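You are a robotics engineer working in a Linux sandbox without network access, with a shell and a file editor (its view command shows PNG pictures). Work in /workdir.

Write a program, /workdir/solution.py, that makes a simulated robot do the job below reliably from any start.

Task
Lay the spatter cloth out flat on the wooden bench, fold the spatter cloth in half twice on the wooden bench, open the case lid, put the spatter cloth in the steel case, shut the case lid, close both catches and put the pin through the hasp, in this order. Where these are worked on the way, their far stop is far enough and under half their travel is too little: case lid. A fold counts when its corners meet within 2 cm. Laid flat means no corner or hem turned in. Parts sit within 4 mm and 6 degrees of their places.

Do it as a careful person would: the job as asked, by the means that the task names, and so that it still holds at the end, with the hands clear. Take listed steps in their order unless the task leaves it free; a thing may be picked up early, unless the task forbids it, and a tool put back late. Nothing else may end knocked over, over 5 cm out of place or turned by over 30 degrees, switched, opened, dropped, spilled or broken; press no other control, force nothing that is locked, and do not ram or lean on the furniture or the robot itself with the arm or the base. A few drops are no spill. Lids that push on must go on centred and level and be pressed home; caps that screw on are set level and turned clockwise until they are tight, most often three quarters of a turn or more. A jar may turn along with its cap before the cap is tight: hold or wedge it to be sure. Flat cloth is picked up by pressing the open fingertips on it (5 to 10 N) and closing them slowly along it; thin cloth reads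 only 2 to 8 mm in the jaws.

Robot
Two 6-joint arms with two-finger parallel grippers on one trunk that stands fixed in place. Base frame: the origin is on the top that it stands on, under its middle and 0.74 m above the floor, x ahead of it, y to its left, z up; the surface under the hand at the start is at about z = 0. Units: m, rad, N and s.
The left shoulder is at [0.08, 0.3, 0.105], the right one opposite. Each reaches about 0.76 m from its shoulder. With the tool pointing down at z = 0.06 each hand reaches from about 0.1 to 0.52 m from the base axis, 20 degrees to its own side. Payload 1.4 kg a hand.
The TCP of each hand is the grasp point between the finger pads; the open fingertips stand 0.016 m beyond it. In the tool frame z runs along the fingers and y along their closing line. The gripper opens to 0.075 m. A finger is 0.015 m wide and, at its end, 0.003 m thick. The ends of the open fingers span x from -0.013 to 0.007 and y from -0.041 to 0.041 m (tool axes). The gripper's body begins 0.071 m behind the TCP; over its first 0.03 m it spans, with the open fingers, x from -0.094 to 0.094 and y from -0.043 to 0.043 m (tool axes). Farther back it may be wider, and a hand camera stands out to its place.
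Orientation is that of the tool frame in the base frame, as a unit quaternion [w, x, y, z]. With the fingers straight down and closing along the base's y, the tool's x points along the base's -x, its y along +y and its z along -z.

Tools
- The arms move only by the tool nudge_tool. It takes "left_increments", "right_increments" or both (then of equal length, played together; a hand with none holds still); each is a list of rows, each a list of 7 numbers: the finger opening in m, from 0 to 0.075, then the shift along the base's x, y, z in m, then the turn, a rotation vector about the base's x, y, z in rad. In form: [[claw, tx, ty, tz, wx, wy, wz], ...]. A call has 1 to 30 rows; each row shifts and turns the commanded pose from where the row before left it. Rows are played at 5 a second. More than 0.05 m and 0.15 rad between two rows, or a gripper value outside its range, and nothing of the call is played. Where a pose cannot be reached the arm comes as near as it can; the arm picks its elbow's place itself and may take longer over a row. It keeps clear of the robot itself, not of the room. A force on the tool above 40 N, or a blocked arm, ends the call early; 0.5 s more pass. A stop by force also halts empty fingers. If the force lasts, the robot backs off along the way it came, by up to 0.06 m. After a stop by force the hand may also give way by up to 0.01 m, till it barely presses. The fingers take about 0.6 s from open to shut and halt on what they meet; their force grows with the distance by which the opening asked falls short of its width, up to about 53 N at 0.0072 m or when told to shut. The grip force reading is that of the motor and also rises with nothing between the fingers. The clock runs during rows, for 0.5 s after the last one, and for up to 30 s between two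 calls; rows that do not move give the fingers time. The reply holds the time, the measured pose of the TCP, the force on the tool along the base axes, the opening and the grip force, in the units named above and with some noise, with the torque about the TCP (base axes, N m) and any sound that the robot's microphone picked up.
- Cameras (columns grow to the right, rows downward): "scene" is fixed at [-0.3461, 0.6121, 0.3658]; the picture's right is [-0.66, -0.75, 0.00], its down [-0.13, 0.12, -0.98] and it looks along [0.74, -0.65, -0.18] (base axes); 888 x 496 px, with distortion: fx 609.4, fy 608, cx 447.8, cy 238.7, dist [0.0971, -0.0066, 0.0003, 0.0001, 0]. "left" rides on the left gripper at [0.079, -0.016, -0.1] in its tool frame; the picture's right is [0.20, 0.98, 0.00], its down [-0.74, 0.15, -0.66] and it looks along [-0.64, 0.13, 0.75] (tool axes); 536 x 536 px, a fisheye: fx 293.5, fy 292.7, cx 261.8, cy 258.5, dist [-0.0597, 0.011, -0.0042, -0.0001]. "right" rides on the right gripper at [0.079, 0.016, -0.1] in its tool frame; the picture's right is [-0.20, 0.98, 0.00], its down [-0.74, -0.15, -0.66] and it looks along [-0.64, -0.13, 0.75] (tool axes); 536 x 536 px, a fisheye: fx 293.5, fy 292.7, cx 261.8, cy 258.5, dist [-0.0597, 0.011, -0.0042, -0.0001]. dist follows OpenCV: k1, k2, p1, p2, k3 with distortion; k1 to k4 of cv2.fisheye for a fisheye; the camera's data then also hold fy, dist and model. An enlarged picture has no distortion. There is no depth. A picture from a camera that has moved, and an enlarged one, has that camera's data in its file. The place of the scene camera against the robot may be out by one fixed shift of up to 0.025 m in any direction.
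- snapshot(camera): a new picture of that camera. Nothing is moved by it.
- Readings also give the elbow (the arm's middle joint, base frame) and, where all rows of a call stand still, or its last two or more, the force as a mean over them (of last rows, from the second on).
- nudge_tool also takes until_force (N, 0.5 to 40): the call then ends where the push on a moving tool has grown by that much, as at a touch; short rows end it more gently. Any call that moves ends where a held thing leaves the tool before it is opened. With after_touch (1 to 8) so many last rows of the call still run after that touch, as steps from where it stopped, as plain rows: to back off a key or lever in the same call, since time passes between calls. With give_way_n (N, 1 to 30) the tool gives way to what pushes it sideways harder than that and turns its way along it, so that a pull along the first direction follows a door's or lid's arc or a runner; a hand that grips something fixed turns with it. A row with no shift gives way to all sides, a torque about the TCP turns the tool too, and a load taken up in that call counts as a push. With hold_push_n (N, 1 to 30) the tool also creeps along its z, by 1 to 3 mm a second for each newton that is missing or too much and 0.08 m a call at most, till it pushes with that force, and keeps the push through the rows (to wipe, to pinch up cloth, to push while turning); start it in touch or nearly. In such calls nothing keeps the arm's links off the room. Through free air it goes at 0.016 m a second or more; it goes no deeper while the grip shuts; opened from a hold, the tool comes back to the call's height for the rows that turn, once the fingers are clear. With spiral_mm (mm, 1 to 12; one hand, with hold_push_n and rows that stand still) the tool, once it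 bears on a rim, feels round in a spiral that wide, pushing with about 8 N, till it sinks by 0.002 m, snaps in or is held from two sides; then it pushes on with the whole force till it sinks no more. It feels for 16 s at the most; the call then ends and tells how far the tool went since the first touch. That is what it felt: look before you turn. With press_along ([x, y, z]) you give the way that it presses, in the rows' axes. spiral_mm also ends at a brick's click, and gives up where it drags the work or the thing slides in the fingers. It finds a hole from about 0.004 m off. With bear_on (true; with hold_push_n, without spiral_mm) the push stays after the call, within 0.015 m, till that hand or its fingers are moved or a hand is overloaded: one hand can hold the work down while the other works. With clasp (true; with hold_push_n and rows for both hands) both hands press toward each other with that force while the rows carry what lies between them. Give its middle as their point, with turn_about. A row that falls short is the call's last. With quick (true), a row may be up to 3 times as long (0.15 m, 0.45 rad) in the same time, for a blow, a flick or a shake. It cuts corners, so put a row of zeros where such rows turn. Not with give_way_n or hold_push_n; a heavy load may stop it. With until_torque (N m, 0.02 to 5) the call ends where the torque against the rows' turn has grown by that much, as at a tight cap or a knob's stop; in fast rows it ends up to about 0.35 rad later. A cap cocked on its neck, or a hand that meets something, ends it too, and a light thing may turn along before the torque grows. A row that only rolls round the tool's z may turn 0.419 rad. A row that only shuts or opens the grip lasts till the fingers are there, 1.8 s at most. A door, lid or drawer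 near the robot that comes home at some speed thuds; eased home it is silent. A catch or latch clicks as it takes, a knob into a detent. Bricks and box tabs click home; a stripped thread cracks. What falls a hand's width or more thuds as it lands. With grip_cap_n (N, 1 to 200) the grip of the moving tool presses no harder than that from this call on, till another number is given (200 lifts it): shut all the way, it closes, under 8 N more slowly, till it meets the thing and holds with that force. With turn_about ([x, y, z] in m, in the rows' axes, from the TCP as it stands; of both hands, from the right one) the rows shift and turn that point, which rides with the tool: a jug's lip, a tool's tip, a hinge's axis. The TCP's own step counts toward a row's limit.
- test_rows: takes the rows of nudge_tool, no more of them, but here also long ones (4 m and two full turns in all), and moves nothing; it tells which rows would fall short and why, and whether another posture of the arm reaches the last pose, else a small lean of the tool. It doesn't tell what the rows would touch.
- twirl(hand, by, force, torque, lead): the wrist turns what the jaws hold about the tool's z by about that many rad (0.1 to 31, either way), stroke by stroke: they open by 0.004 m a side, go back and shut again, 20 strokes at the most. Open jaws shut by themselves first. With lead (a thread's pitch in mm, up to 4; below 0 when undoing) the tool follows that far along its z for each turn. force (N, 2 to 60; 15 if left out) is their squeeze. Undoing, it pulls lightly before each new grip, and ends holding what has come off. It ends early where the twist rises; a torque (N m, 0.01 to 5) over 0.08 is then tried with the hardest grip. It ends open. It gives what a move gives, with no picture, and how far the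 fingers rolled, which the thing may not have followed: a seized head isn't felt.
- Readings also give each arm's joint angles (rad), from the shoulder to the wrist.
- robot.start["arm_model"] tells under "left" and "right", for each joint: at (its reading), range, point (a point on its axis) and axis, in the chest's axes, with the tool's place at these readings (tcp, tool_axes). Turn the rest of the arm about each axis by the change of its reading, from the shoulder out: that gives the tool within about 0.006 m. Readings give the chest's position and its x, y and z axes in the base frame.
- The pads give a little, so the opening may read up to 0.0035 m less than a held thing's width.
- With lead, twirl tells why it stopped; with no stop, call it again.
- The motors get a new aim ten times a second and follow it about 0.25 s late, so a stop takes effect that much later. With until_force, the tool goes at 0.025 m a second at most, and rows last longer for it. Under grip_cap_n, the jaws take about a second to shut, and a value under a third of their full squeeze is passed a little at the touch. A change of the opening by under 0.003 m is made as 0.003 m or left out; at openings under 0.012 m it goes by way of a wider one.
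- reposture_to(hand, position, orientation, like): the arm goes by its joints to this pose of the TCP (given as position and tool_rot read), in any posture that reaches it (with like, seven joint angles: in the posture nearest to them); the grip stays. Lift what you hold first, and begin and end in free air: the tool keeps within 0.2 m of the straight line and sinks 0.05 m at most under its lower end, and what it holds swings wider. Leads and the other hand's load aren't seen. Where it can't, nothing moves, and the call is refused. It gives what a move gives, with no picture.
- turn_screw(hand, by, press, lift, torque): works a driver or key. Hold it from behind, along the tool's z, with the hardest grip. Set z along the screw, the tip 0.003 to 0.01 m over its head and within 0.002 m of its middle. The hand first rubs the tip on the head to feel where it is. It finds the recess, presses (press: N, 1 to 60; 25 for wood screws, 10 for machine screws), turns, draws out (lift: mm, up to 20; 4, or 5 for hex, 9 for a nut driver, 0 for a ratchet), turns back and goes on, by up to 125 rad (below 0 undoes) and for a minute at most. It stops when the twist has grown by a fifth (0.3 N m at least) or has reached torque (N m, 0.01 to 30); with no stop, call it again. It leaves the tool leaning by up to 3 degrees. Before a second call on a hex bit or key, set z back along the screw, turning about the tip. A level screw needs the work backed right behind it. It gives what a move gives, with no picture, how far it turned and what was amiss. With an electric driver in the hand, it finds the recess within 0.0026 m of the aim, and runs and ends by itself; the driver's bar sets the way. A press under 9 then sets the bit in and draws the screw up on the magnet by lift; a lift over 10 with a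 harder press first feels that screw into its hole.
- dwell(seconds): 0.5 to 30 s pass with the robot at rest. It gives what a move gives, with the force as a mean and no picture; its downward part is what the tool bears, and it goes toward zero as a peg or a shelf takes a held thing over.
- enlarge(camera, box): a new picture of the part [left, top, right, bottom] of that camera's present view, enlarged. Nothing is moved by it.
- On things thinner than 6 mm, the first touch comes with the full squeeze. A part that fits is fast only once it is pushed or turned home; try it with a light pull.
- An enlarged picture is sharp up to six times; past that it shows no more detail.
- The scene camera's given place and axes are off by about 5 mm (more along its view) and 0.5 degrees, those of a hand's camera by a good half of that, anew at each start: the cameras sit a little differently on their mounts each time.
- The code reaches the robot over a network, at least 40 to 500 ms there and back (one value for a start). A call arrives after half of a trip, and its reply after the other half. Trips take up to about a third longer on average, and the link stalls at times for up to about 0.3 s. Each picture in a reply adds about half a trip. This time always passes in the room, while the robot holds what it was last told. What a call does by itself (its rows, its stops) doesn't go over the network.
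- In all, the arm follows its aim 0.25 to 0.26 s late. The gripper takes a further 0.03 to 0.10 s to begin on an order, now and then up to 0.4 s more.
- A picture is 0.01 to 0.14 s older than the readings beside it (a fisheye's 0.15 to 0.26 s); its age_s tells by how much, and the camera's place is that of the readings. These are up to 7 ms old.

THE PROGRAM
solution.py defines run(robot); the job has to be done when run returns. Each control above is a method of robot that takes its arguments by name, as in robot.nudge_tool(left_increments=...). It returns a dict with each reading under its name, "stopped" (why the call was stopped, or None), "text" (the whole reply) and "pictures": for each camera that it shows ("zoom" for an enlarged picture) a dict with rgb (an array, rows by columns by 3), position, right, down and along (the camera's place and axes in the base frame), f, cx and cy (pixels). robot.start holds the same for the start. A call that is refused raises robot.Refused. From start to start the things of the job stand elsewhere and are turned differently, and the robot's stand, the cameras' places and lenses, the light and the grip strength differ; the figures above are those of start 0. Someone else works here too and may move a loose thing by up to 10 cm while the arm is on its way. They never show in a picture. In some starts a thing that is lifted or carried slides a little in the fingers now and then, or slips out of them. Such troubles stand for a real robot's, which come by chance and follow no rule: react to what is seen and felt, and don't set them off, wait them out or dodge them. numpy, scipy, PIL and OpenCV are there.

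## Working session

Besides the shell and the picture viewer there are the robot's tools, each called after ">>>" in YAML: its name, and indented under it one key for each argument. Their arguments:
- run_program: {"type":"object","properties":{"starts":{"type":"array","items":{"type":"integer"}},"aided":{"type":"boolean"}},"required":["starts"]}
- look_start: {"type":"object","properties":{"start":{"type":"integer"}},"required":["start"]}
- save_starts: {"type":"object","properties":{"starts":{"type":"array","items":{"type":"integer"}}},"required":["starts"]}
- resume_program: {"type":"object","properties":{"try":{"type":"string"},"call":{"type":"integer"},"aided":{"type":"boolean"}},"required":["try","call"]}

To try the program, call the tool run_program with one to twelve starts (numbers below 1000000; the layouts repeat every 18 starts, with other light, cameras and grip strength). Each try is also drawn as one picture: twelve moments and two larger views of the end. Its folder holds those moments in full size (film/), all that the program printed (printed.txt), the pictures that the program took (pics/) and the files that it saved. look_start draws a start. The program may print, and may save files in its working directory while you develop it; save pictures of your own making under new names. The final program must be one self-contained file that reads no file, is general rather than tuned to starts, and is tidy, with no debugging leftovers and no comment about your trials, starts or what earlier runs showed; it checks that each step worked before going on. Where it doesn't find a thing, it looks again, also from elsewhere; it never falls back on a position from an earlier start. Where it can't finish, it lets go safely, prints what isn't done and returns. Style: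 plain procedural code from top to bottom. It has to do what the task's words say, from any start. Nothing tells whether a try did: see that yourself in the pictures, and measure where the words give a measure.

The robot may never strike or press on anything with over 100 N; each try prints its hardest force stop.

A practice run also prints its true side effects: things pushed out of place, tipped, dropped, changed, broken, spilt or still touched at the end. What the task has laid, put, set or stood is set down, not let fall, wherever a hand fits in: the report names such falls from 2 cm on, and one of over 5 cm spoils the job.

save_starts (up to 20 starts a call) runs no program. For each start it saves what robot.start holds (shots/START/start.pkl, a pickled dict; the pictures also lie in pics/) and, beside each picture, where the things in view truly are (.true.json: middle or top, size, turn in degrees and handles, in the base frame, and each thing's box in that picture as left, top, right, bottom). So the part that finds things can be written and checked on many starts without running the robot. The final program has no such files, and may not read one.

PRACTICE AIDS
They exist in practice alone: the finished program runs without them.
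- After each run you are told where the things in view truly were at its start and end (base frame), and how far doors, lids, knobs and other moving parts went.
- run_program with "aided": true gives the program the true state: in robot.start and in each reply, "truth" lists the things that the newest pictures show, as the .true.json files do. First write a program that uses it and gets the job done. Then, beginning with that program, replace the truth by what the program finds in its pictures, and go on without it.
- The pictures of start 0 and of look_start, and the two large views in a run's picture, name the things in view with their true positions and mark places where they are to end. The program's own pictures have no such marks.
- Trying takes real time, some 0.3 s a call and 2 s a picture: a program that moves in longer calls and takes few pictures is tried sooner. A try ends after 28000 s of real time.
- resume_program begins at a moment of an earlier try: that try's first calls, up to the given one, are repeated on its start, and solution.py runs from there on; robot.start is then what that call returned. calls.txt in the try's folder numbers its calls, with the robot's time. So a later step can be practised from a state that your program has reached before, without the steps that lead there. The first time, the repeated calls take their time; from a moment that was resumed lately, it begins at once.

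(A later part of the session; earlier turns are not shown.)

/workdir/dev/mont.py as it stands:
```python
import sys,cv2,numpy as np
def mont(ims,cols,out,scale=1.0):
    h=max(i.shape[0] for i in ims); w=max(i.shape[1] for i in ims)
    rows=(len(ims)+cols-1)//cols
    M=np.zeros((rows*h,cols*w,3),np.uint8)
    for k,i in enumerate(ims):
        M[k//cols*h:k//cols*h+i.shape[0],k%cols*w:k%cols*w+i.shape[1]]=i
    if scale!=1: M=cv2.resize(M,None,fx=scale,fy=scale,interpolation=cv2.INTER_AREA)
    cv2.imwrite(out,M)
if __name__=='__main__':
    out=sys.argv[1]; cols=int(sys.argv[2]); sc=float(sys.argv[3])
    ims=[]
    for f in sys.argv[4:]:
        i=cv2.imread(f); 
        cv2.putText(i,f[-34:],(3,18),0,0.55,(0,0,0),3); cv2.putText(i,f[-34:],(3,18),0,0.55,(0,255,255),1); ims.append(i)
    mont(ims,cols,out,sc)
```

```bash
cd /workdir; cat src/f_flat.py src/dev.py src/x5.py; cat dev/mk2.py; cat dev/al2.py
```

```text
# ---------------------------------------------------------------- laying the cloth flat

INSET, GAP = 0.018, 0.012  # the fingers' way in from the side, and the outer finger's distance from the hem


def cloth_place():
    """The middle of the free square of bench, in the case's frame."""
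    return np.array([min(S.far - 0.02, 0.46 - S.case[0]) - CLOTH / 2, -0.342, 0])


def hem_grip(hand, corner, edge, bite, later=None):
    """How to pinch a corner with one finger `bite` inside one of its two hems and the other on the bench."""
    along, across = corner["edges"][edge]["along"], corner["edges"][1 - edge]["along"]
    offset = INSET * along + (bite - GAP) / 2 * across
    R, cost = stance(hand, corner["point"] + offset, heading(across), bite + GAP, later)
    return dict(hand=hand, corner=corner, offset=offset, R=R, cost=cost, opening=bite + GAP)


def take_corner(grip):
    """Pinch up a corner, after a last look from just above it."""
    hand, corner = grip["hand"], grip["corner"]
    point = corner["point"]
    note("take_corner", hand, in_case(point), "doubt", corner["doubt"], "cost", grip["cost"], "lean", np.arccos(-grip["R"][2, 2]), "opening", grip["opening"])  # dev
    hover(hand, point + grip["offset"], grip["R"], grip["opening"])
    view = look(hand)
    alike = [c for c in corners_in(view) if size(c["point"] - point) < 0.015 and c["inward"] @ corner["inward"] > 0.85]
    note("again", [c["point"] - point for c in alike])  # dev
    inside = square(point + 0.016 * corner["inward"], 0.008, 3)[None]
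    if alike:
        point = min(alike, key=lambda c: c["doubt"])["point"]
    elif (sample(view, unhidden(view) * (orangeness(view) < 0.3), inside) > 0.5).mean() > 0.5:
        return False
    return pinch(hand, point + grip["offset"], grip["R"])


def put_down():
    """Lower whatever the hands still hold to the bench and let go of it."""
    hands = [hand for hand in SIDE if S.grip[hand] == 0]
    if hands:
        middle = in_room(*cloth_place())
        carry({hand: [middle + np.clip(tip_pose(hand)[0] - middle, -0.11, 0.11) * [1, 1, 0] + 0.04 * UP] for hand in hands})
        let_go(hands)


def both_hold():
    return holds("left") and holds("right")


def lay_triangle(place):
    """Hang the cloth by a diagonal and draw it down away from the robot, so that a third corner lies out."""
    high = abreast(place + [-0.01, 0, 0.215], 0.3)
    turned = wrap(heading(high["right"] - high["left"]) - heading(between_hands()))
    carry_both([high], turned=dict.fromkeys(SIDE, turned))
    if not both_hold():
        return False
    span = stretch(0.33)
    scene()  # dev
    carry_both([abreast(place + [x, 0, z], min(span, most)) for x, z, most in
                ((-0.01, 0.19, 0.33), (0.06, 0.14, 0.32), (0.12, 0.08, 0.3), (0.13, 0.02, 0.28))])
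    return both_hold()


def lay_sheet(place, bite, sweep):
    """Hang the cloth by the hem that both hands hold and draw it down toward the robot."""
    hang = CLOTH - bite
    far = place + [CLOTH / 2 + 0.012, 0, 0]
    swing = wrap(S.case[2] - np.pi / 2 - heading(between_hands()))
    turned = {hand: swing + wrap(S.case[2] - heading(S.held[hand][:, 1]) - swing, np.pi) for hand in SIDE}
    note("turned", turned["left"], turned["right"], swing)  # dev
    carry_both([abreast(place + [0.06, 0, 0.16], 0.23, -np.pi / 2 - swing / 2),
                abreast(far + [-0.03, 0, hang + 0.035], 0.245)], turned=turned)
    if not both_hold():
        return False
    span = stretch(0.275)
    settle(abreast(far + [-0.02, 0, hang + 0.035], span), 0.005)
    scene()  # dev
    path = ((0, 0.03), (0, 0), (0.035, -0.02), (0.15, -0.11), (0.24, -0.21), (hang + 0.012, 0.012 - hang))
    carry_both([abreast(far + [-back, 0, hang + up], span) for back, up in path])
    look("left"); look("right")  # dev
    if sweep:
        fingers(SIDE, [0.012, 0.03, 0.05, 0.05])
        look("left"); look("right")  # dev
        settle({hand: tip_pose(hand)[0] * [1, 1, 0] + 0.005 * UP for hand in SIDE}, 0.002)
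        carry({hand: [tip_pose(hand)[0] + in_room(-0.035, 0) - in_room(0, 0)] for hand in SIDE}, step=0.008)
        look("left"); look("right")  # dev
    let_go(SIDE, 0.05)
    return True


def hem_grips(corners, bite, avoid=None):
    """The best two grips on the ends of one hem, or None."""
    found = []
    end = abreast(cloth_place() + [bite - CLOTH / 2, 0, 0], 0.26)
    for a in corners:
        for b in corners:
            way = b["point"] - a["point"]
            swing = wrap(S.case[2] - np.pi / 2 - heading(way))
            for edge in (0, 1):
                straight = min(a["edges"][edge]["along"] @ unit(way), -b["edges"][1 - edge]["along"] @ unit(way))
                if 0.2 < size(way) < CLOTH + 0.012 and straight > 0.85 and abs(swing) < 1.9 and max(a["rough"], b["rough"]) < 0.05:
                    grips = [hem_grip("right", b, 1 - edge, bite, (end["right"], swing)),
                             hem_grip("left", a, edge, bite, (end["left"], swing))]
                    note("  pair", in_case(a["point"]), in_case(b["point"]), "trailing" if edge else "leading", "swing", swing, [g["cost"] for g in grips])  # dev
                    if max(grip["cost"] for grip in grips) < 2.5:
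                        found.append((sum(g["cost"] + g["corner"]["doubt"] for g in grips) + abs(swing) + 10 * (edge == avoid), edge, grips))
    if found: note("PAIR", "trailing" if min(found, key=lambda f: f[0])[1] else "leading", bite)  # dev
    return min(found, key=lambda f: f[0])[2] if found else None


def far_grips(corners):
    """The best two grips on corners that lie far apart, or None."""
    best = {hand: [min((hem_grip(hand, c, edge, 0.038) for edge in (0, 1)), key=lambda g: g["cost"]) for c in corners[:5]]
            for hand in SIDE}
    found = []
    for left in best["left"]:
        for right in best["right"]:
            way = right["corner"]["point"] - left["corner"]["point"]
            swing = wrap(S.case[2] - np.pi / 2 - heading(way))
            if size(way) > 0.15 and abs(swing) < 1.9 and max(left["cost"], right["cost"]) < 2.5:
                cost = sum(g["cost"] + g["corner"]["doubt"] for g in (left, right)) + 0.3 * abs(swing) - 15 * size(way)
                found.append((cost + S.random.normal(0, 0.2), [right, left]))
    return min(found, key=lambda f: f[0])[1] if found else None


def take_tip(place):
    """With the left hand still on its corner, take the triangle's tip by the hem that leads to that hand."""
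    views, spots = [], square(in_room(*place + [-0.06, 0, 0]), 0.18)
    for _ in range(3):
        views.append(look_over("right", spots, views, 0.28))
        corners = [c for c in sure_corners(views) if c["doubt"] < 3 and in_case(c["point"])[0] < place[0] + 0.06]
        if corners:
            way = unit(tip_pose("left")[0] - corners[0]["point"])
            edge = int(np.argmax([e["along"] @ way for e in corners[0]["edges"]]))
            later = abreast(place + [0.038 - CLOTH / 2, 0, 0], 0.26)["right"], wrap(S.case[2] + np.pi / 2 - heading(way))
            grip = hem_grip("right", corners[0], edge, 0.038, later)
            return grip["cost"] < 2.5 and (take_corner(grip) or let_go(["right"]) or take_corner(grip))
    return False


import pickle, time, traceback
LOG = []; TXT = []; D = SimpleNamespace(calls=0, t0=time.time(), truth={}, start=None)
def fmt(x):
    if isinstance(x, (np.ndarray, list, tuple)):
        try: return str(np.round(np.array(x, float), 4).tolist()).replace(' ', '')
        except Exception: return str(x)
    return f'{x:.4g}' if isinstance(x, (float, np.floating)) else str(x)
def note(*a):
    TXT.append(f'[{D.calls} t={S.reply["clock"]:.0f} w={time.time()-D.t0:.0f}] ' + ' '.join(map(fmt, a)))
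def keep_view(view):
    v = dict(view); v['png'] = cv2.imencode('.png', v.pop('rgb'))[1]; v['call'] = D.calls; v['truth'] = dict(D.truth); v['case'] = S.case
    v['where'] = [f.name for f in traceback.extract_stack()[-5:-2]]; v['errors'] = S.errors[view['hand']] if view.get('hand') in SIDE else None
    LOG.append(v)
    t = D.truth.get('spatter cloth')
    note('  view', len(LOG) - 1, view.get('hand'), '/'.join(v['where']), *((in_case(t['own_corners']).round(3), t['lies_open'], t['top_z']) if t else ()))
class Proxy:
    def __init__(self, robot):
        self.r = robot; self.start = robot.start
        D.truth = {t['name']: t for t in robot.start.get('truth', [])[::-1]}
    def __getattr__(self, name):
        if name == 'Refused': return self.r.Refused
        def call(**kw):
            r = getattr(self.r, name)(**kw); D.calls += 1
            if r.get('truth'): D.truth.update({t['name']: t for t in r['truth'][::-1]})
            if 'left_position' in r:
                S.reply = r
                where = '/'.join(f.name for f in traceback.extract_stack()[-6:-1] if f.name not in ('play', 'follow', 'run', 'main', '<module>'))
                extra = [l for l in r['text'].split('\n') if l and not l.startswith(('left', 'right', 'chest', 'clock'))]
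                for h in SIDE:
                    if h + '_increments' in kw or kw.get('hand') == h or name == 'dwell':
                        note('   ', where, h[0], len(kw.get(h + '_increments', [])), 'tip', in_case(tip_pose(h)[0]), 'F', r[h + '_force'], 'w', r[h + '_grip_width'], r[h + '_grip_force'], r['stopped'] or '', *extra)
            return r
        return call
def dump():
    pickle.dump(dict(views=LOG, state={k: v for k, v in vars(S).items() if k not in ('robot', 'reply', 'random')}, start=D.start), open('log.pkl', 'wb'))
    open('log.txt', 'w').write('\n'.join(TXT) + '\n')
def scene(tag=''):
    v = dict(S.robot.snapshot(camera='scene')['pictures']['scene']); keep_view(v)
def known(robot):
    p = robot.start['pictures'].get('scene', {}).get('position')
    for s, c in CAL.items():
        if FORCE == s or (p is not None and np.linalg.norm(p - np.array(c['key'])) < 1e-5):
            D.start = s; S.case = np.array(c['case']); S.errors = {h: np.array(c[h]) for h in SIDE}
            return True
    return False
def run(robot):
    robot = Proxy(robot)
    try: main(robot)
    except Exception:
        TXT.append(traceback.format_exc()); print(traceback.format_exc()[-300:])
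    finally: dump()
def true_corners():
    c = np.array(D.truth['spatter cloth']['own_corners']) - [*CS[D.start % 18], 0]
    return in_room(*c.T)
CS=[(.37,.095),(.32,.095),(.32,.095),(.37,.045),(.42,.095),(.32,.095),(.42,.095),(.42,.045),(.32,.145),(.37,.095),(.42,.095),(.32,.095),(.42,.045),(.37,.145),(.32,.095),(.32,.095),(.32,.145),(.32,.195)]
def dev_begin(robot):
    begin(robot)
    if not known(robot): find_case()
    elif FORCE is None:
        shift(SIDE, [-0.08, 0, 0.02])
        for hand in SIDE: park(hand)
def report(tag,views,mask,cs):
    t=true_corners(); T=D.truth['spatter cloth']
    note('STATE',tag,T['lies_open'],T['top_z'],in_case(t).round(3),'area',mask.sum()/9e4,'views',len(views),'last',len(LOG)-1)
    note('  corners',*[(f"c{np.argmin(size(t-c['point']))}" if size(t-c['point']).min()<.008 else 'x',round(float(c['doubt']),1),int(c['rough']*1000)) for c in cs])
def mid_fold(place):
    c=true_corners(); l=in_case(c); left=c[np.argsort(l[:,1])[2:]]; right=c[np.argsort(l[:,1])[:2]]
    ends={'left':left.mean(0)*[1,1,0],'right':right.mean(0)*[1,1,0]}; way=unit(ends['right']-ends['left'])
    for h in ('right','left'):
        p=ends[h]+SIDE[h]*0.022*way; R,cost=stance(h,p,heading(way)+np.pi/2,0.07); note('mid',h,cost,np.arccos(-R[2,2]))
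        for k in range(2):
            hover(h,p,R,0.07)
            if pinch(h,p,R): break
            let_go([h])
    carry_both([abreast(place+[0.04,0,0.145],0.245)]); span=stretch(0.27); scene(); look('left'); look('right')
    carry_both([abreast(place+[x,0,z],span) for x,z in ((0.13,0.14),(0.13,0.11),(0.06,0.09),(0.02,0.06),(-0.03,0.01))],lean=0.5*level(S.case[2]))
    look('left'); look('right'); let_go(SIDE); park('left'); views,mask=survey(in_room(*place)); report('folded',views,mask,sure_corners(views))
def take_all(grips):
    for g in grips:
        if not take_corner(g):
            if S.grip[g['hand']]==0: let_go([g['hand']])
            if not take_corner(g): return False
    return True
def main(robot):
    dev_begin(robot); place=cloth_place(); pairs=0
    var=[(0.025,False),(0.038,True),(0.025,True)]
    for n in range(5):
        park('left'); views,mask=survey(in_room(*place)); cs=sure_corners(views); report(n,views,mask,cs)
        T=D.truth['spatter cloth']
        if T['lies_open']>0.95 and pairs>=1 or pairs>=2 or S.reply['clock']>330: break
        bite,sweep=var[(D.start+pairs)%3]
        grips=hem_grips(cs,bite,avoid=0)
        if grips:
            note('sweep',sweep)
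            if take_all(grips) and lay_sheet(place,bite,sweep): pairs+=1
        else:
            grips=far_grips(cs)
            if not grips: note('no grips'); break
            if take_all(grips) and lay_triangle(place):
                let_go(['right']); S.pile=0.06
                if take_tip(place): lay_sheet(place,0.038,False)
        put_down()
    if T['lies_open']>0.9: mid_fold(place)
import sys,pickle,os,numpy as np
cal=pickle.load(open('/workdir/dev/cal2.pkl','rb')) if os.path.exists('/workdir/dev/cal2.pkl') else {}
import glob
parts=sorted(glob.glob('/workdir/src/[a-z]_*.py'))
src=''.join(open(f).read() for f in parts if not f.endswith('z_main.py'))+open('/workdir/src/dev.py').read()+open(f'/workdir/src/{sys.argv[1]}.py').read()
src+=f"\nCAL={cal!r}\nFORCE={int(sys.argv[2]) if len(sys.argv)>2 else None}\n"
open('/workdir/solution.py','w').write(src)
import sys,glob,json,os,pickle,time
sys.path.insert(0,'/workdir/dev')
from mont import mont
def use(*names):
    for f in names: exec(compile(open(f'/workdir/src/{f}.py').read(),f'/workdir/src/{f}.py','exec'),globals())
use('a_geom')
np.set_printoptions(suppress=True,precision=4,linewidth=170)
def oldshots(d):
    out=[]; last=None
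    for e in pickle.load(open(d+'/log.pkl','rb')):
        if 'left_position' in e: last=e
        if 'rgb' in e and e['cam'] in SIDE:
            c=dict(e['pictures'][e['cam']]); c.update(rgb=e['rgb'],hand=e['cam'],q=read_joints(last,e['cam']),grip=last[e['cam']+'_grip_width'],tag=e['tag'],truth=e.get('truth')); out.append(c)
    return out
def startpkl(s): return pickle.load(open(f'/workdir/shots/{s}/start.pkl','rb'))
CS=[(.37,.095),(.32,.095),(.32,.095),(.37,.045),(.42,.095),(.32,.095),(.42,.095),(.42,.045),(.32,.145),(.37,.095),(.42,.095),(.32,.095),(.42,.045),(.37,.145),(.32,.095),(.32,.095),(.32,.145),(.32,.195)]
def load(run,s=None):
    d=glob.glob(f'/workdir/runs/{run:03d}_*' if s is None else f'/workdir/runs/{run:03d}_start{s}')[0]
    L=pickle.load(open(d+'/log.pkl','rb'))
    for v in L['views']: v['rgb']=cv2.imdecode(v['png'],-1)
    vars(S).update(L['state']); S.random=np.random.default_rng(0)
    return L['views']
def bgr(v,label=''):
    im=v['rgb'][...,::-1].copy()
    if label: cv2.putText(im,str(label),(3,20),0,0.6,(0,0,0),4); cv2.putText(im,str(label),(3,20),0,0.6,(0,255,255),1)
    return im
def dots(im,v,P,col=(255,0,255),r=2):
    for u in project(v,np.reshape(P,(-1,3))):
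        if np.isfinite(u).all() and abs(u).max()<5000: cv2.circle(im,tuple(u.round().astype(int)),r,col,-1)
    return im
def to_map(P):
    l=in_case(P); return np.stack([(l[...,1]-MAP_Y[0])/CELL,(l[...,0]-MAP_X[0])/CELL],-1)
def topview(v,mask=None,corners=(),label='',s=None,box=(-.26,.16,-.56,-.12)):
    im=sample(v,v['rgb'],map_points())[...,::-1].astype(np.uint8).copy()
    if mask is not None: cv2.drawContours(im,[outline(mask)],-1,(255,255,255),1)
    a=((np.array(box[:2])-MAP_X[0])/CELL).round().astype(int); b=((np.array(box[2:])-MAP_Y[0])/CELL).round().astype(int)
    im=im[a[0]:a[1],b[0]:b[1]][::-1,::-1].copy()
    px=lambda P:tuple((np.array([b[1]-1,a[1]-1])-to_map(P)).round().astype(int))
    for c in corners:
        for e in c['edges']: cv2.line(im,px(c['point']),px(c['point']+e['along']*e['run']),(0,255,0),1)
        cv2.putText(im,f"{c['doubt']:.1f}",px(c['point']-c['inward']*0.02),0,0.5,(0,0,0),2)
    t=v['truth'].get('spatter cloth')
    if t and s is not None:
        for k,c in enumerate(np.array(t['own_corners'])-[*CS[s%18],0]):
            p=px(in_room(*c)); cv2.circle(im,p,2,(255,0,0),-1); cv2.putText(im,str(k),p,0,0.5,(255,0,0),2)
        label=f"{label} {t['lies_open']} {t['top_z']}"
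    cv2.putText(im,str(label),(5,20),0,0.6,(0,0,0),4); cv2.putText(im,str(label),(5,20),0,0.6,(255,255,255),1)
    return im
```

```bash
cd /workdir; python3 dev/mk2.py x5; cat src/b_calib.py; cat dev/fake.py | head -80
```

```text
# ---------------------------------------------------------------- finding the case and the arms' errors

CASE_HALF, CASE_TOP = 0.112, 0.054
ERROR_SPREAD = np.r_[np.radians([0.4, 0.7, 0.9, 2.5, 1.8, 2.3]), 0.012, 0.005, 0.005,
                     [0.003] * 3, np.radians([0.3, 0.3, 0.3, 0.3, 0.9])]


def blobs(mask, least=1):
    """The connected parts of a mask, largest first."""
    _, labels, stats, _ = cv2.connectedComponentsWithStats(mask.astype(np.uint8))
    area = stats[1:, cv2.CC_STAT_AREA]
    return [labels == k + 1 for k in np.argsort(-area) if area[k] >= least]


def outline(mask):
    return max(cv2.findContours(mask.astype(np.uint8), cv2.RETR_EXTERNAL, cv2.CHAIN_APPROX_NONE)[0], key=len)[:, 0]


def greenness(rgb):
    rgb = rgb.astype(np.float32)
    return (rgb[..., 1] - rgb[..., 0]) / (rgb.mean(-1) + 20)


def case_mask(view):
    parts = blobs(cv2.GaussianBlur(greenness(view["rgb"]), (0, 0), 1) > 0.14, 1500)
    return parts[0] if parts else None


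def case_outline(view):
    """Camera rays along the line where the green case stands out against the wood."""
    mask = case_mask(view)
    if mask is None:
        return np.zeros((0, 3))
    line = outline(mask).astype(float)
    along = unit(np.roll(line, -5, 0) - np.roll(line, 5, 0))[::4]
    line, out = line[::4], along[:, ::-1] * [-1, 1]
    steps = np.arange(-4, 5.01, 0.5)
    probes = (line[:, None] + out[:, None] * steps[:, None])[..., ::-1].transpose(2, 0, 1)
    red, green = (map_coordinates(view["rgb"][..., k].astype(float), probes, order=1) for k in (0, 1))
    tint = green - red
    inside, outside = tint[:, :3].mean(1), tint[:, -3:].mean(1)
    good = (inside > 4 + 0.1 * green[:, 1]) & (outside < -3 - 0.06 * red[:, -2])
    good &= size(line - [view["cx"], view["cy"]]) < 275
    share = np.clip((tint[good] - outside[good, None]) / (inside - outside)[good, None], 0, 1)
    return to_rays(view, line[good] + out[good] * (steps[0] + 0.5 * (share.sum(1, keepdims=True) - 0.5)))


def outline_miss(eye, directions, case):
    """The angle by which each ray passes outside the shut case at (x, y, yaw)."""
    R = turn(2, case[2])
    half = np.array([CASE_HALF, CASE_HALF, CASE_TOP / 2])
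    eye, directions = (eye - [case[0], case[1], half[2]]) @ R, directions @ R
    planes = []
    for i, j, k in ((0, 1, 2), (1, 2, 0), (2, 0, 1)):
        for a, b in ((1, 1), (1, -1), (-1, 1), (-1, -1)):
            if (a * eye[i] > half[i]) != (b * eye[j] > half[j]):
                normal = np.zeros(3)
                normal[i], normal[j] = a * abs(b * half[j] - eye[j]), b * abs(a * half[i] - eye[i])
                planes.append(unit(normal))
    return (directions @ np.transpose(planes)).max(1)


def fingertip_pixels(views):
    """The two open fingertips: the top ends of what is dark in every picture of one hand."""
    bright = np.percentile([v["rgb"].max(-1) for v in views], 80, axis=0).astype(np.float32)
    view = dict(views[0])
    view["eye"], view["axes"] = true_camera(view["hand"], view["q"], 0 * ERROR_SPREAD)
    p, R = forward(view["hand"], view["q"])
    found = []
    for side in (-1, 1):
        tip = np.array([0.0065, side * 0.0395, 0.016])
        u, v = project(view, p + R @ tip).astype(int) - 25
        window = cv2.resize(bright[v:v + 50, u:u + 50], None, fx=4, fy=4, interpolation=cv2.INTER_CUBIC)
        dark = blobs(window < (np.median(window[:40]) + np.percentile(window[-40:], 15)) / 2)
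        if dark:
            rows, columns = np.nonzero(dark[0])
            top = columns[rows < rows.min() + 8].mean(), rows.min()
            found.append((tip, (np.array(top) + 0.5) / 4 - 0.5 + [u, v]))
    return found


def fit_errors(views, case, rest):
    """Both arms' errors and the case's place, from its outline in all views. rest: the joints at the start."""
    lines = [case_outline(v) for v in views]
    views = [(v, line) for v, line in zip(views, lines) if len(line) > 15]
    tips = {h: fingertip_pixels([v for v, _ in views if v["hand"] == h]) for h in SIDE}

    def misses(x, scale):
        out = []
        for hand, errors in zip(SIDE, x[3:].reshape(2, -1)):
            own = [(v, line) for v, line in views if v["hand"] == hand]
            eyes, axes = true_camera(hand, np.array([v["q"] for v, _ in own]), errors)
            for (_, line), eye, A in zip(own, eyes, axes):
                miss = outline_miss(eye, line @ A.T, x[:3]) / scale
                out.append(np.sign(miss) * np.sqrt(np.log1p(miss ** 2) * 16 / len(line)))
            view = dict(own[0][0], eye=eyes[0], axes=axes[0])
            p, R = true_tool(hand, view["q"], errors)
            out += [(project(view, p + R @ tip) - pixel) / 0.7 for tip, pixel in tips[hand]]
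            out += [errors / ERROR_SPREAD, (true_tool(hand, rest[hand], errors)[0] - forward(hand, rest[hand])[0]) / 0.004]
        return np.concatenate(out)

    x = np.r_[case, 0 * ERROR_SPREAD, 0 * ERROR_SPREAD]
    for scale in (0.04, 0.01, 0.003):
        x = least_squares(misses, x, x_scale=np.r_[0.02, 0.02, 0.05, ERROR_SPREAD, ERROR_SPREAD], args=(scale,),
                          max_nfev=15).x
    errors = dict(zip(SIDE, x[3:].reshape(2, -1)))
    left_over = []
    for v, line in views:
        eye, A = true_camera(v["hand"], v["q"], errors[v["hand"]])
        left_over.append(np.median(abs(outline_miss(eye, line @ A.T, x[:3]))))
    return x[:3], errors, np.array(left_over)
# kinematic stand-in, to catch plain mistakes before a real run
exec(open('/workdir/dev/al2.py').read())
class Fake:
    class Refused(Exception): pass
    def __init__(s,n):
        s.start=startpkl(n); s.q={h:read_joints(s.start,h) for h in SIDE}; s.g={h:.075 for h in SIDE}; s.t=0; s.C=np.array(CS[n%18]); s.path=[]
        s.truth=[dict(name='spatter cloth',own_corners=[[*(s.C+[-.04,-.35]+np.array(k)*[.12,.145]),.001] for k in ((1,1),(1,-1),(-1,-1),(-1,1))],lies_open=1,top_z=.002)]; s.start['truth']=s.truth
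    def rep(s):
        r=dict(clock=s.t,stopped=None,text='')
        for h in SIDE:
            q=s.q[h]; k=-SIDE[h]; r[h+'_joint angles']=[k*q[0],q[1],0,q[2],q[3],k*q[4]+np.pi/2,k*q[5]]; r[h+'_force']=[0,0,0]; r[h+'_moment']=[0,0,0]; r[h+'_grip_width']=max(s.g[h],0.002); r[h+'_grip_force']=0
        return r
    def nudge_tool(s,**kw):
        for h in SIDE:
            rows=kw.get(h+'_increments',[]); p,R=forward(h,s.q[h]); assert len(rows)<=30
            for r in rows:
                assert size(np.array(r[1:4]))<=.05 and size(np.array(r[4:]))<=.15 and 0<=r[0]<=.075,r
                p=p+r[1:4]; R=spin(r[4:])@R; q=inverse(h,p,R)
                if joint_room(q)<0: print('LIMIT',h,q,p)
                if not np.isnan(q).any(): s.q[h]=q
                s.g[h]=r[0]; s.path.append((h,q))
        s.t+=0.8+0.2*max(len(kw.get(h+'_increments',[])) for h in SIDE)
        return s.rep()
    def dwell(s,seconds): s.t+=seconds; return s.rep()
    def snapshot(s,camera):
        v=dict(s.start['pictures'][camera])
        if camera=='scene': return dict(pictures={camera:v})
        v['eye'],v['axes']=true_camera(camera,s.q[camera],S.errors[camera] if D.start is not None else np.zeros(17))
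        uv=np.stack(np.meshgrid(np.arange(536),np.arange(536)),-1); im=np.zeros((536,536,3),np.uint8)+np.uint8([190,150,100])
        im[(abs(on_plane(v,uv,0)[...,:2]-s.C-[-.04,-.35])<[.12,.145]).all(-1)]=[200,110,55]
        for z in np.linspace(0,.054,14): im[(abs(on_plane(v,uv,z)[...,:2]-s.C)<.112).all(-1)]=[50,100,70]
        v['rgb']=cv2.GaussianBlur(im,(0,0),0.7)
        return dict(pictures={camera:v},truth=s.truth)
if __name__=='__main__':
    exec(compile(open('/workdir/solution.py').read(),'/workdir/solution.py','exec')); os.chdir('/tmp'); fingertip_pixels=lambda v:[]
    for n in sys.argv[1:]:
        TXT.clear(); f=Fake(int(n)); t=time.time(); run(f); print(n,'sim',round(f.t),'cpu',round(time.time()-t),[l for l in TXT if '    ' not in l[:32] and 'view' not in l][-6:])
```

>>> run_program:
  starts: [1,2,3,8,9,17,4]
  aided: true

```text
start 1: the program ran to its end; ended at 182 s after 88 calls; force stops 0; side effects: none; picture: runs/013_start1/film.png
truly, at the start (base frame, m): spatter cloth middle [0.239, -0.253, 0.018], its own corners [[0.292, -0.187, 0.001], [0.304, -0.342, 0.001], [0.251, -0.241, 0.054], [0.171, -0.159, 0.001]], 29% lying open; wooden bench top [0.245, 0.2, 0.0], turned 90.0 degrees; case lid middle [0.32, 0.088, 0.054], turned to -0.0 degrees (shut 0.0, open 102.0); steel case top [0.32, 0.095, 0.004], turned 0.0 degrees; locking pin middle [0.138, 0.087, 0.008], turned -28.0 degrees; bracket rib middle [0.385, 0.34, 0.041], turned -90.0 degrees; box leaflet middle [0.539, -0.31, 0.133], turned -90.0 degrees; clamp nut middle [0.295, 0.332, 0.022], turned -90.0 degrees; clamp strap middle [0.325, 0.39, 0.025], turned -90.0 degrees; clamp strap middle [0.325, 0.446, 0.025], turned -90.0 degrees; clamp nut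 middle [0.22, 0.332, 0.022], turned -90.0 degrees; heel pin middle [0.21, 0.39, 0.025], turned -90.0 degrees; steel case middle [0.306, 0.083, 0.025], turned 0.0 degrees; tee weld sample middle [0.245, -0.465, 0.022], turned -90.0 degrees; heel pin middle [0.21, 0.446, 0.025], turned -90.0 degrees; far case catch middle [0.39, -0.053, 0.03], turned to 50.0 degrees (shut 0.0, open 50.0)
truly, at the end (base frame, m): spatter cloth middle [0.261, -0.226, 0.005], its own corners [[0.326, -0.131, 0.001], [0.423, -0.351, 0.001], [0.117, -0.379, 0.001], [0.154, -0.099, 0.009]], 82% lying open; wooden bench top [0.245, 0.2, 0.0], turned 90.0 degrees; case lid middle [0.32, 0.088, 0.054], turned to -0.0 degrees (shut 0.0, open 102.0); locking pin middle [0.138, 0.087, 0.008], turned -28.0 degrees; clamp nut middle [0.22, 0.332, 0.022], turned -90.0 degrees; clamp nut middle [0.295, 0.332, 0.022], turned -90.0 degrees; heel pin middle [0.21, 0.39, 0.025], turned -90.0 degrees; stop pin middle [0.15, 0.334, 0.035], turned -90.0 degrees; near case catch middle [0.25, -0.053, 0.03], turned to 50.0 degrees (shut 0.0, open 50.0); clamp strap middle [0.325, 0.39, 0.025], turned -90.0 degrees; stop pin middle [0.15, 0.39, 0.035], turned -90.0 degrees; bracket rib middle [0.385, 0.34, 0.041], turned -90.0 degrees; heel pin middle [0.21, 0.446, 0.025], turned -90.0 degrees; clamp strap middle [0.325, 0.446, 0.025], turned -90.0 degrees; stop pin middle [0.15, 0.446, 0.035], turned -90.0 degrees; butt weld sample middle [0.16, -0.439, 0.018], turned -90.0 degrees
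truly, parts that move: case lid turns from 0 (shut) to 102 (open) degrees: -0 at the start, -0 to -0 on the way, -0 at the end; far case catch turns from 0 (shut) to 50 (open) degrees: 50 at the start, 50 to 50 on the way, 50 at the end; near case catch turns from 0 (shut) to 50 (open) degrees: 50 at the start, 50 to 50 on the way, 50 at the end

start 2: the program ran to its end; ended at 168 s after 99 calls; force stops 0; side effects: none; picture: runs/013_start2/film.png
truly, at the start (base frame, m): spatter cloth middle [0.256, -0.228, 0.018], its own corners [[0.28, -0.148, 0.001], [0.352, -0.274, 0.001], [0.302, -0.223, 0.034], [0.147, -0.174, 0.001]], 28% lying open; wooden bench top [0.245, 0.2, 0.0], turned 90.0 degrees; case lid middle [0.32, 0.088, 0.054], turned to -0.0 degrees (shut 0.0, open 102.0); steel case top [0.32, 0.095, 0.004], turned 0.0 degrees; locking pin middle [0.157, -0.052, 0.008], turned -169.0 degrees; bracket rib middle [0.385, 0.34, 0.041], turned -90.0 degrees; box leaflet middle [0.539, -0.31, 0.133], turned -90.0 degrees; clamp nut middle [0.295, 0.332, 0.022], turned -90.0 degrees; clamp strap middle [0.325, 0.39, 0.025], turned -90.0 degrees; clamp strap middle [0.325, 0.446, 0.025], turned -90.0 degrees; clamp nut middle [0.22, 0.332, 0.022], turned -90.0 degrees; heel pin middle [0.21, 0.39, 0.025], turned -90.0 degrees; steel case middle [0.306, 0.083, 0.025], turned 0.0 degrees; tee weld sample middle [0.245, -0.465, 0.022], turned -90.0 degrees; heel pin middle [0.21, 0.446, 0.025], turned -90.0 degrees; far case catch middle [0.39, -0.053, 0.03], turned to 50.0 degrees (shut 0.0, open 50.0)
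truly, at the end (base frame, m): spatter cloth middle [0.359, -0.246, 0.007], its own corners [[0.272, -0.246, 0.001], [0.405, -0.441, 0.001], [0.187, -0.237, 0.001], [0.412, -0.09, 0.001]], 61% lying open; wooden bench top [0.245, 0.2, 0.0], turned 90.0 degrees; case lid middle [0.32, 0.088, 0.054], turned to -0.0 degrees (shut 0.0, open 102.0); locking pin middle [0.157, -0.052, 0.008], turned -169.0 degrees; clamp nut middle [0.295, 0.332, 0.022], turned -90.0 degrees; far case catch middle [0.39, -0.053, 0.03], turned to 50.0 degrees (shut 0.0, open 50.0); clamp nut middle [0.22, 0.332, 0.022], turned -90.0 degrees; heel pin middle [0.21, 0.39, 0.025], turned -90.0 degrees; stop pin middle [0.15, 0.334, 0.035], turned -90.0 degrees; clamp strap middle [0.325, 0.39, 0.025], turned -90.0 degrees; bracket rib middle [0.385, 0.34, 0.041], turned -90.0 degrees; stop pin middle [0.15, 0.39, 0.035], turned -90.0 degrees; near case catch middle [0.25, -0.053, 0.03], turned to 50.0 degrees (shut 0.0, open 50.0); box leaflet middle [0.539, -0.31, 0.133], turned -90.0 degrees; heel pin middle [0.21, 0.446, 0.025], turned -90.0 degrees; clamp strap middle [0.325, 0.446, 0.025], turned -90.0 degrees
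truly, parts that move: case lid turns from 0 (shut) to 102 (open) degrees: -0 at the start, -0 to -0 on the way, -0 at the end; far case catch turns from 0 (shut) to 50 (open) degrees: 50 at the start, 50 to 50 on the way, 50 at the end; near case catch turns from 0 (shut) to 50 (open) degrees: 50 at the start, 50 to 50 on the way, 50 at the end

start 3: the program ran to its end; ended at 22 s after 12 calls; force stops 0; side effects: none; picture: runs/013_start3/film.png
truly, at the start (base frame, m): spatter cloth middle [0.31, -0.273, 0.018], its own corners [[0.346, -0.193, 0.001], [0.409, -0.331, 0.001], [0.328, -0.26, 0.047], [0.194, -0.226, 0.001]], 29% lying open; wooden bench top [0.295, 0.15, 0.0], turned 90.0 degrees; case lid middle [0.37, 0.038, 0.054], turned to -0.0 degrees (shut 0.0, open 102.0); steel case top [0.37, 0.045, 0.004], turned 0.0 degrees; locking pin middle [0.133, 0.003, 0.008], turned -171.0 degrees; bracket rib middle [0.435, 0.29, 0.041], turned -90.0 degrees; clamp strap middle [0.375, 0.34, 0.025], turned -90.0 degrees; clamp nut middle [0.345, 0.282, 0.022], turned -90.0 degrees; clamp strap middle [0.375, 0.396, 0.025], turned -90.0 degrees; clamp nut middle [0.27, 0.282, 0.022], turned -90.0 degrees; heel pin middle [0.26, 0.34, 0.025], turned -90.0 degrees; heel pin middle [0.26, 0.396, 0.025], turned -90.0 degrees; box leaflet middle [0.589, -0.36, 0.133], turned -90.0 degrees; stop pin middle [0.2, 0.284, 0.035], turned -90.0 degrees; stop pin middle [0.2, 0.34, 0.035], turned -90.0 degrees; far case catch middle [0.44, -0.103, 0.03], turned to 50.0 degrees (shut 0.0, open 50.0)
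truly, at the end (base frame, m): spatter cloth middle [0.31, -0.273, 0.018], its own corners [[0.346, -0.193, 0.001], [0.409, -0.331, 0.001], [0.328, -0.26, 0.047], [0.194, -0.226, 0.001]], 29% lying open; wooden bench top [0.295, 0.15, 0.0], turned 90.0 degrees; case lid middle [0.37, 0.038, 0.054], turned to -0.0 degrees (shut 0.0, open 102.0); steel case top [0.37, 0.045, 0.004], turned 0.0 degrees; locking pin middle [0.133, 0.003, 0.008], turned -171.0 degrees; heel pin middle [0.26, 0.34, 0.025], turned -90.0 degrees; stop pin middle [0.2, 0.34, 0.035], turned -90.0 degrees; stop pin middle [0.2, 0.284, 0.035], turned -90.0 degrees; clamp nut middle [0.27, 0.282, 0.022], turned -90.0 degrees; heel pin middle [0.26, 0.396, 0.025], turned -90.0 degrees; stop pin middle [0.2, 0.396, 0.035], turned -90.0 degrees; clamp nut middle [0.345, 0.282, 0.022], turned -90.0 degrees; clamp strap middle [0.375, 0.34, 0.025], turned -90.0 degrees; clamp strap middle [0.375, 0.396, 0.025], turned -90.0 degrees; near case catch middle [0.3, -0.103, 0.03], turned to 50.0 degrees (shut 0.0, open 50.0); bracket rib middle [0.435, 0.29, 0.041], turned -90.0 degrees
truly, parts that move: case lid turns from 0 (shut) to 102 (open) degrees: -0 at the start, -0 to -0 on the way, -0 at the end; far case catch turns from 0 (shut) to 50 (open) degrees: 50 at the start, 50 to 50 on the way, 50 at the end; near case catch turns from 0 (shut) to 50 (open) degrees: 50 at the start, 50 to 50 on the way, 50 at the end

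start 8: the program ran to its end; ended at 113 s after 62 calls; force stops 0; side effects: none; picture: runs/013_start8/film.png
truly, at the start (base frame, m): spatter cloth middle [0.272, -0.174, 0.015], its own corners [[0.309, -0.096, 0.001], [0.373, -0.231, 0.002], [0.261, -0.129, 0.036], [0.171, -0.112, 0.001]], 30% lying open; wooden bench top [0.245, 0.25, 0.0], turned 90.0 degrees; case lid middle [0.32, 0.138, 0.054], turned to -0.0 degrees (shut 0.0, open 102.0); steel case top [0.32, 0.145, 0.004], turned 0.0 degrees; locking pin middle [0.156, 0.009, 0.008], turned -34.0 degrees; bracket rib middle [0.385, 0.39, 0.041], turned -90.0 degrees; box leaflet middle [0.539, -0.26, 0.133], turned -90.0 degrees; clamp nut middle [0.295, 0.382, 0.022], turned -90.0 degrees; clamp strap middle [0.325, 0.44, 0.025], turned -90.0 degrees; steel case middle [0.306, 0.133, 0.025], turned 0.0 degrees; clamp nut middle [0.22, 0.382, 0.022], turned -90.0 degrees; tee weld sample middle [0.245, -0.415, 0.022], turned -90.0 degrees; clamp strap middle [0.325, 0.496, 0.025], turned -90.0 degrees; heel pin middle [0.21, 0.44, 0.025], turned -90.0 degrees; corner weld sample middle [0.245, -0.495, 0.022], turned -90.0 degrees; stop pin middle [0.15, 0.384, 0.035], turned -90.0 degrees
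truly, at the end (base frame, m): spatter cloth middle [0.318, -0.183, 0.011], its own corners [[0.227, -0.102, 0.001], [0.322, -0.032, 0.001], [0.358, -0.255, 0.033], [0.312, -0.384, 0.001]], 54% lying open; wooden bench top [0.245, 0.25, 0.0], turned 90.0 degrees; case lid middle [0.32, 0.138, 0.054], turned to -0.0 degrees (shut 0.0, open 102.0); steel case top [0.32, 0.145, 0.004], turned 0.0 degrees; locking pin middle [0.156, 0.009, 0.008], turned -34.0 degrees; clamp nut middle [0.295, 0.382, 0.022], turned -90.0 degrees; clamp nut middle [0.22, 0.382, 0.022], turned -90.0 degrees; tee weld sample middle [0.245, -0.415, 0.022], turned -90.0 degrees; stop pin middle [0.15, 0.384, 0.035], turned -90.0 degrees; heel pin middle [0.21, 0.44, 0.025], turned -90.0 degrees; bracket rib middle [0.385, 0.39, 0.041], turned -90.0 degrees; clamp strap middle [0.325, 0.44, 0.025], turned -90.0 degrees; butt weld sample middle [0.16, -0.389, 0.018], turned -90.0 degrees; stop pin middle [0.15, 0.44, 0.035], turned -90.0 degrees; box leaflet middle [0.539, -0.26, 0.133], turned -90.0 degrees; heel pin middle [0.21, 0.496, 0.025], turned -90.0 degrees
truly, parts that move: case lid turns from 0 (shut) to 102 (open) degrees: -0 at the start, -0 to -0 on the way, -0 at the end; near case catch turns from 0 (shut) to 50 (open) degrees: 50 at the start, 50 to 50 on the way, 50 at the end; far case catch turns from 0 (shut) to 50 (open) degrees: 50 at the start, 50 to 50 on the way, 50 at the end

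start 9: the program ran to its end; ended at 132 s after 58 calls; force stops 0; side effects: none; picture: runs/013_start9/film.png
truly, at the start (base frame, m): spatter cloth middle [0.333, -0.223, 0.017], its own corners [[0.349, -0.159, 0.001], [0.426, -0.289, 0.001], [0.328, -0.169, 0.022], [0.223, -0.171, 0.001]], 27% lying open; wooden bench top [0.295, 0.2, 0.0], turned 90.0 degrees; case lid middle [0.37, 0.088, 0.054], turned to -0.0 degrees (shut 0.0, open 102.0); steel case top [0.37, 0.095, 0.004], turned 0.0 degrees; locking pin middle [0.316, -0.084, 0.008], turned -116.0 degrees; bracket rib middle [0.435, 0.34, 0.041], turned -90.0 degrees; clamp nut middle [0.345, 0.332, 0.022], turned -90.0 degrees; clamp strap middle [0.375, 0.39, 0.025], turned -90.0 degrees; clamp nut middle [0.27, 0.332, 0.022], turned -90.0 degrees; clamp strap middle [0.375, 0.446, 0.025], turned -90.0 degrees; heel pin middle [0.26, 0.39, 0.025], turned -90.0 degrees; box leaflet middle [0.589, -0.31, 0.133], turned -90.0 degrees; stop pin middle [0.2, 0.334, 0.035], turned -90.0 degrees; heel pin middle [0.26, 0.446, 0.025], turned -90.0 degrees; tee weld sample middle [0.295, -0.465, 0.022], turned -90.0 degrees; stop pin middle [0.2, 0.39, 0.035], turned -90.0 degrees
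truly, at the end (base frame, m): spatter cloth middle [0.444, -0.209, 0.016], its own corners [[0.495, -0.252, 0.012], [0.411, -0.36, 0.001], [0.496, -0.139, 0.013], [0.405, -0.102, 0.002]], 25% lying open; case lid middle [0.37, 0.088, 0.054], turned to -0.0 degrees (shut 0.0, open 102.0); locking pin middle [0.316, -0.084, 0.008], turned -116.0 degrees; tee weld sample middle [0.295, -0.465, 0.022], turned -90.0 degrees; stop pin middle [0.2, 0.334, 0.035], turned -90.0 degrees; clamp nut middle [0.27, 0.332, 0.022], turned -90.0 degrees; stop pin middle [0.2, 0.39, 0.035], turned -90.0 degrees; heel pin middle [0.26, 0.39, 0.025], turned -90.0 degrees; clamp nut middle [0.345, 0.332, 0.022], turned -90.0 degrees; butt weld sample middle [0.21, -0.439, 0.018], turned -90.0 degrees; stop pin middle [0.2, 0.446, 0.035], turned -90.0 degrees; heel pin middle [0.26, 0.446, 0.025], turned -90.0 degrees; corner weld sample middle [0.295, -0.545, 0.022], turned -90.0 degrees; clamp strap middle [0.375, 0.39, 0.025], turned -90.0 degrees; lap weld sample middle [0.21, -0.502, 0.018], turned -90.0 degrees; bracket rib middle [0.435, 0.34, 0.041], turned -90.0 degrees
truly, parts that move: case lid turns from 0 (shut) to 102 (open) degrees: -0 at the start, -0 to -0 on the way, -0 at the end; near case catch turns from 0 (shut) to 50 (open) degrees: 50 at the start, 50 to 50 on the way, 50 at the end; far case catch turns from 0 (shut) to 50 (open) degrees: 50 at the start, 50 to 50 on the way, 50 at the end

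start 17: the program ran to its end; ended at 163 s after 85 calls; force stops 1, the hardest at 40 N; side effects: none; picture: runs/013_start17/film.png
truly, at the start (base frame, m): spatter cloth middle [0.3, -0.147, 0.019], its own corners [[0.337, -0.094, 0.001], [0.374, -0.229, 0.001], [0.361, -0.15, 0.062], [0.203, -0.057, 0.001]], 27% lying open; wooden bench top [0.245, 0.3, 0.0], turned 90.0 degrees; case lid middle [0.32, 0.188, 0.054], turned to -0.0 degrees (shut 0.0, open 102.0); steel case top [0.32, 0.195, 0.004], turned 0.0 degrees; locking pin middle [0.078, 0.104, 0.008], turned -110.0 degrees; bracket rib middle [0.385, 0.44, 0.041], turned -90.0 degrees; box leaflet middle [0.539, -0.21, 0.133], turned -90.0 degrees; steel case middle [0.306, 0.183, 0.025], turned 0.0 degrees; clamp nut middle [0.295, 0.432, 0.022], turned -90.0 degrees; tee weld sample middle [0.245, -0.365, 0.022], turned -90.0 degrees; clamp strap middle [0.325, 0.49, 0.025], turned -90.0 degrees; corner weld sample middle [0.245, -0.445, 0.022], turned -90.0 degrees; clamp nut middle [0.22, 0.432, 0.022], turned -90.0 degrees; far case catch middle [0.39, 0.047, 0.03], turned to 50.0 degrees (shut 0.0, open 50.0); butt weld sample middle [0.16, -0.339, 0.018], turned -90.0 degrees; clamp strap middle [0.325, 0.546, 0.025], turned -90.0 degrees
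truly, at the end (base frame, m): spatter cloth middle [0.195, -0.133, 0.008], its own corners [[0.35, -0.137, 0.004], [0.188, -0.289, 0.029], [0.292, -0.098, 0.003], [0.187, -0.021, 0.012]], 45% lying open; case lid middle [0.32, 0.188, 0.054], turned to -0.0 degrees (shut 0.0, open 102.0); locking pin middle [0.078, 0.104, 0.008], turned -110.0 degrees; clamp nut middle [0.295, 0.432, 0.022], turned -90.0 degrees; clamp nut middle [0.22, 0.432, 0.022], turned -90.0 degrees; stop pin middle [0.15, 0.434, 0.035], turned -90.0 degrees; steel case middle [0.306, 0.183, 0.025], turned 0.0 degrees; bracket rib middle [0.385, 0.44, 0.041], turned -90.0 degrees; heel pin middle [0.21, 0.49, 0.025], turned -90.0 degrees; clamp strap middle [0.325, 0.49, 0.025], turned -90.0 degrees; near case catch middle [0.25, 0.047, 0.03], turned to 50.0 degrees (shut 0.0, open 50.0); stop pin middle [0.15, 0.49, 0.035], turned -90.0 degrees; butt weld sample middle [0.16, -0.339, 0.018], turned -90.0 degrees; heel pin middle [0.21, 0.546, 0.025], turned -90.0 degrees; clamp strap middle [0.325, 0.546, 0.025], turned -90.0 degrees; stop pin middle [0.15, 0.546, 0.035], turned -90.0 degrees
truly, parts that move: case lid turns from 0 (shut) to 102 (open) degrees: -0 at the start, -0 to -0 on the way, -0 at the end; far case catch turns from 0 (shut) to 50 (open) degrees: 50 at the start, 50 to 50 on the way, 50 at the end; near case catch turns from 0 (shut) to 50 (open) degrees: 50 at the start, 50 to 50 on the way, 50 at the end

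start 4: the program ran to its end; ended at 42 s after 22 calls; force stops 0; side effects: spatter cloth is still touched; picture: runs/013_start4/film.png
truly, at the start (base frame, m): spatter cloth middle [0.399, -0.202, 0.018], its own corners [[0.433, -0.127, 0.005], [0.494, -0.268, 0.001], [0.456, -0.222, 0.032], [0.278, -0.161, 0.001]], 29% lying open; wooden bench top [0.345, 0.2, 0.0], turned 90.0 degrees; case lid middle [0.42, 0.088, 0.054], turned to -0.0 degrees (shut 0.0, open 102.0); locking pin middle [0.189, 0.137, 0.008], turned 63.0 degrees; clamp nut middle [0.395, 0.332, 0.022], turned -90.0 degrees; bracket rib middle [0.485, 0.34, 0.041], turned -90.0 degrees; clamp nut middle [0.32, 0.332, 0.022], turned -90.0 degrees; clamp strap middle [0.425, 0.39, 0.025], turned -90.0 degrees; heel pin middle [0.31, 0.39, 0.025], turned -90.0 degrees; stop pin middle [0.25, 0.334, 0.035], turned -90.0 degrees; clamp strap middle [0.425, 0.446, 0.025], turned -90.0 degrees; stop pin middle [0.25, 0.39, 0.035], turned -90.0 degrees; heel pin middle [0.31, 0.446, 0.025], turned -90.0 degrees; tee weld sample middle [0.345, -0.465, 0.022], turned -90.0 degrees; butt weld sample middle [0.26, -0.439, 0.018], turned -90.0 degrees; stop pin middle [0.25, 0.446, 0.035], turned -90.0 degrees
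truly, at the end (base frame, m): spatter cloth middle [0.398, -0.205, 0.018], its own corners [[0.433, -0.128, 0.009], [0.484, -0.259, 0.007], [0.44, -0.227, 0.052], [0.278, -0.161, 0.001]], 30% lying open; wooden bench top [0.345, 0.2, 0.0], turned 90.0 degrees; case lid middle [0.42, 0.088, 0.054], turned to -0.0 degrees (shut 0.0, open 102.0); locking pin middle [0.189, 0.137, 0.008], turned 63.0 degrees; near case catch middle [0.35, -0.053, 0.03], turned to 50.0 degrees (shut 0.0, open 50.0); box leaflet middle [0.639, -0.31, 0.133], turned -90.0 degrees; far case catch middle [0.49, -0.053, 0.03], turned to 50.0 degrees (shut 0.0, open 50.0); steel case middle [0.406, 0.083, 0.025], turned 0.0 degrees; butt weld sample middle [0.26, -0.439, 0.018], turned -90.0 degrees; lap weld sample middle [0.26, -0.502, 0.018], turned -90.0 degrees; pipe weld sample middle [0.26, -0.568, 0.022], turned -90.0 degrees
truly, parts that move: case lid turns from 0 (shut) to 102 (open) degrees: -0 at the start, -0 to -0 on the way, -0 at the end; near case catch turns from 0 (shut) to 50 (open) degrees: 50 at the start, 50 to 50 on the way, 50 at the end; far case catch turns from 0 (shut) to 50 (open) degrees: 50 at the start, 50 to 50 on the way, 50 at the end
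  travel(hand, joints_at(hand, point + HOVER * UP, R), grip=opening)
    ~~~~~~^^^^^^^^^^^^^^^^^^^^^^^^^^^^^^^^^^^^^^^^^^^^^^^^^^^^^^^^^^^^
  File "solution.py", line 447, in travel
    raise Failed(f"the {hand} arm met something on its way")
<run_path>.Failed: the left arm met something on its way
```

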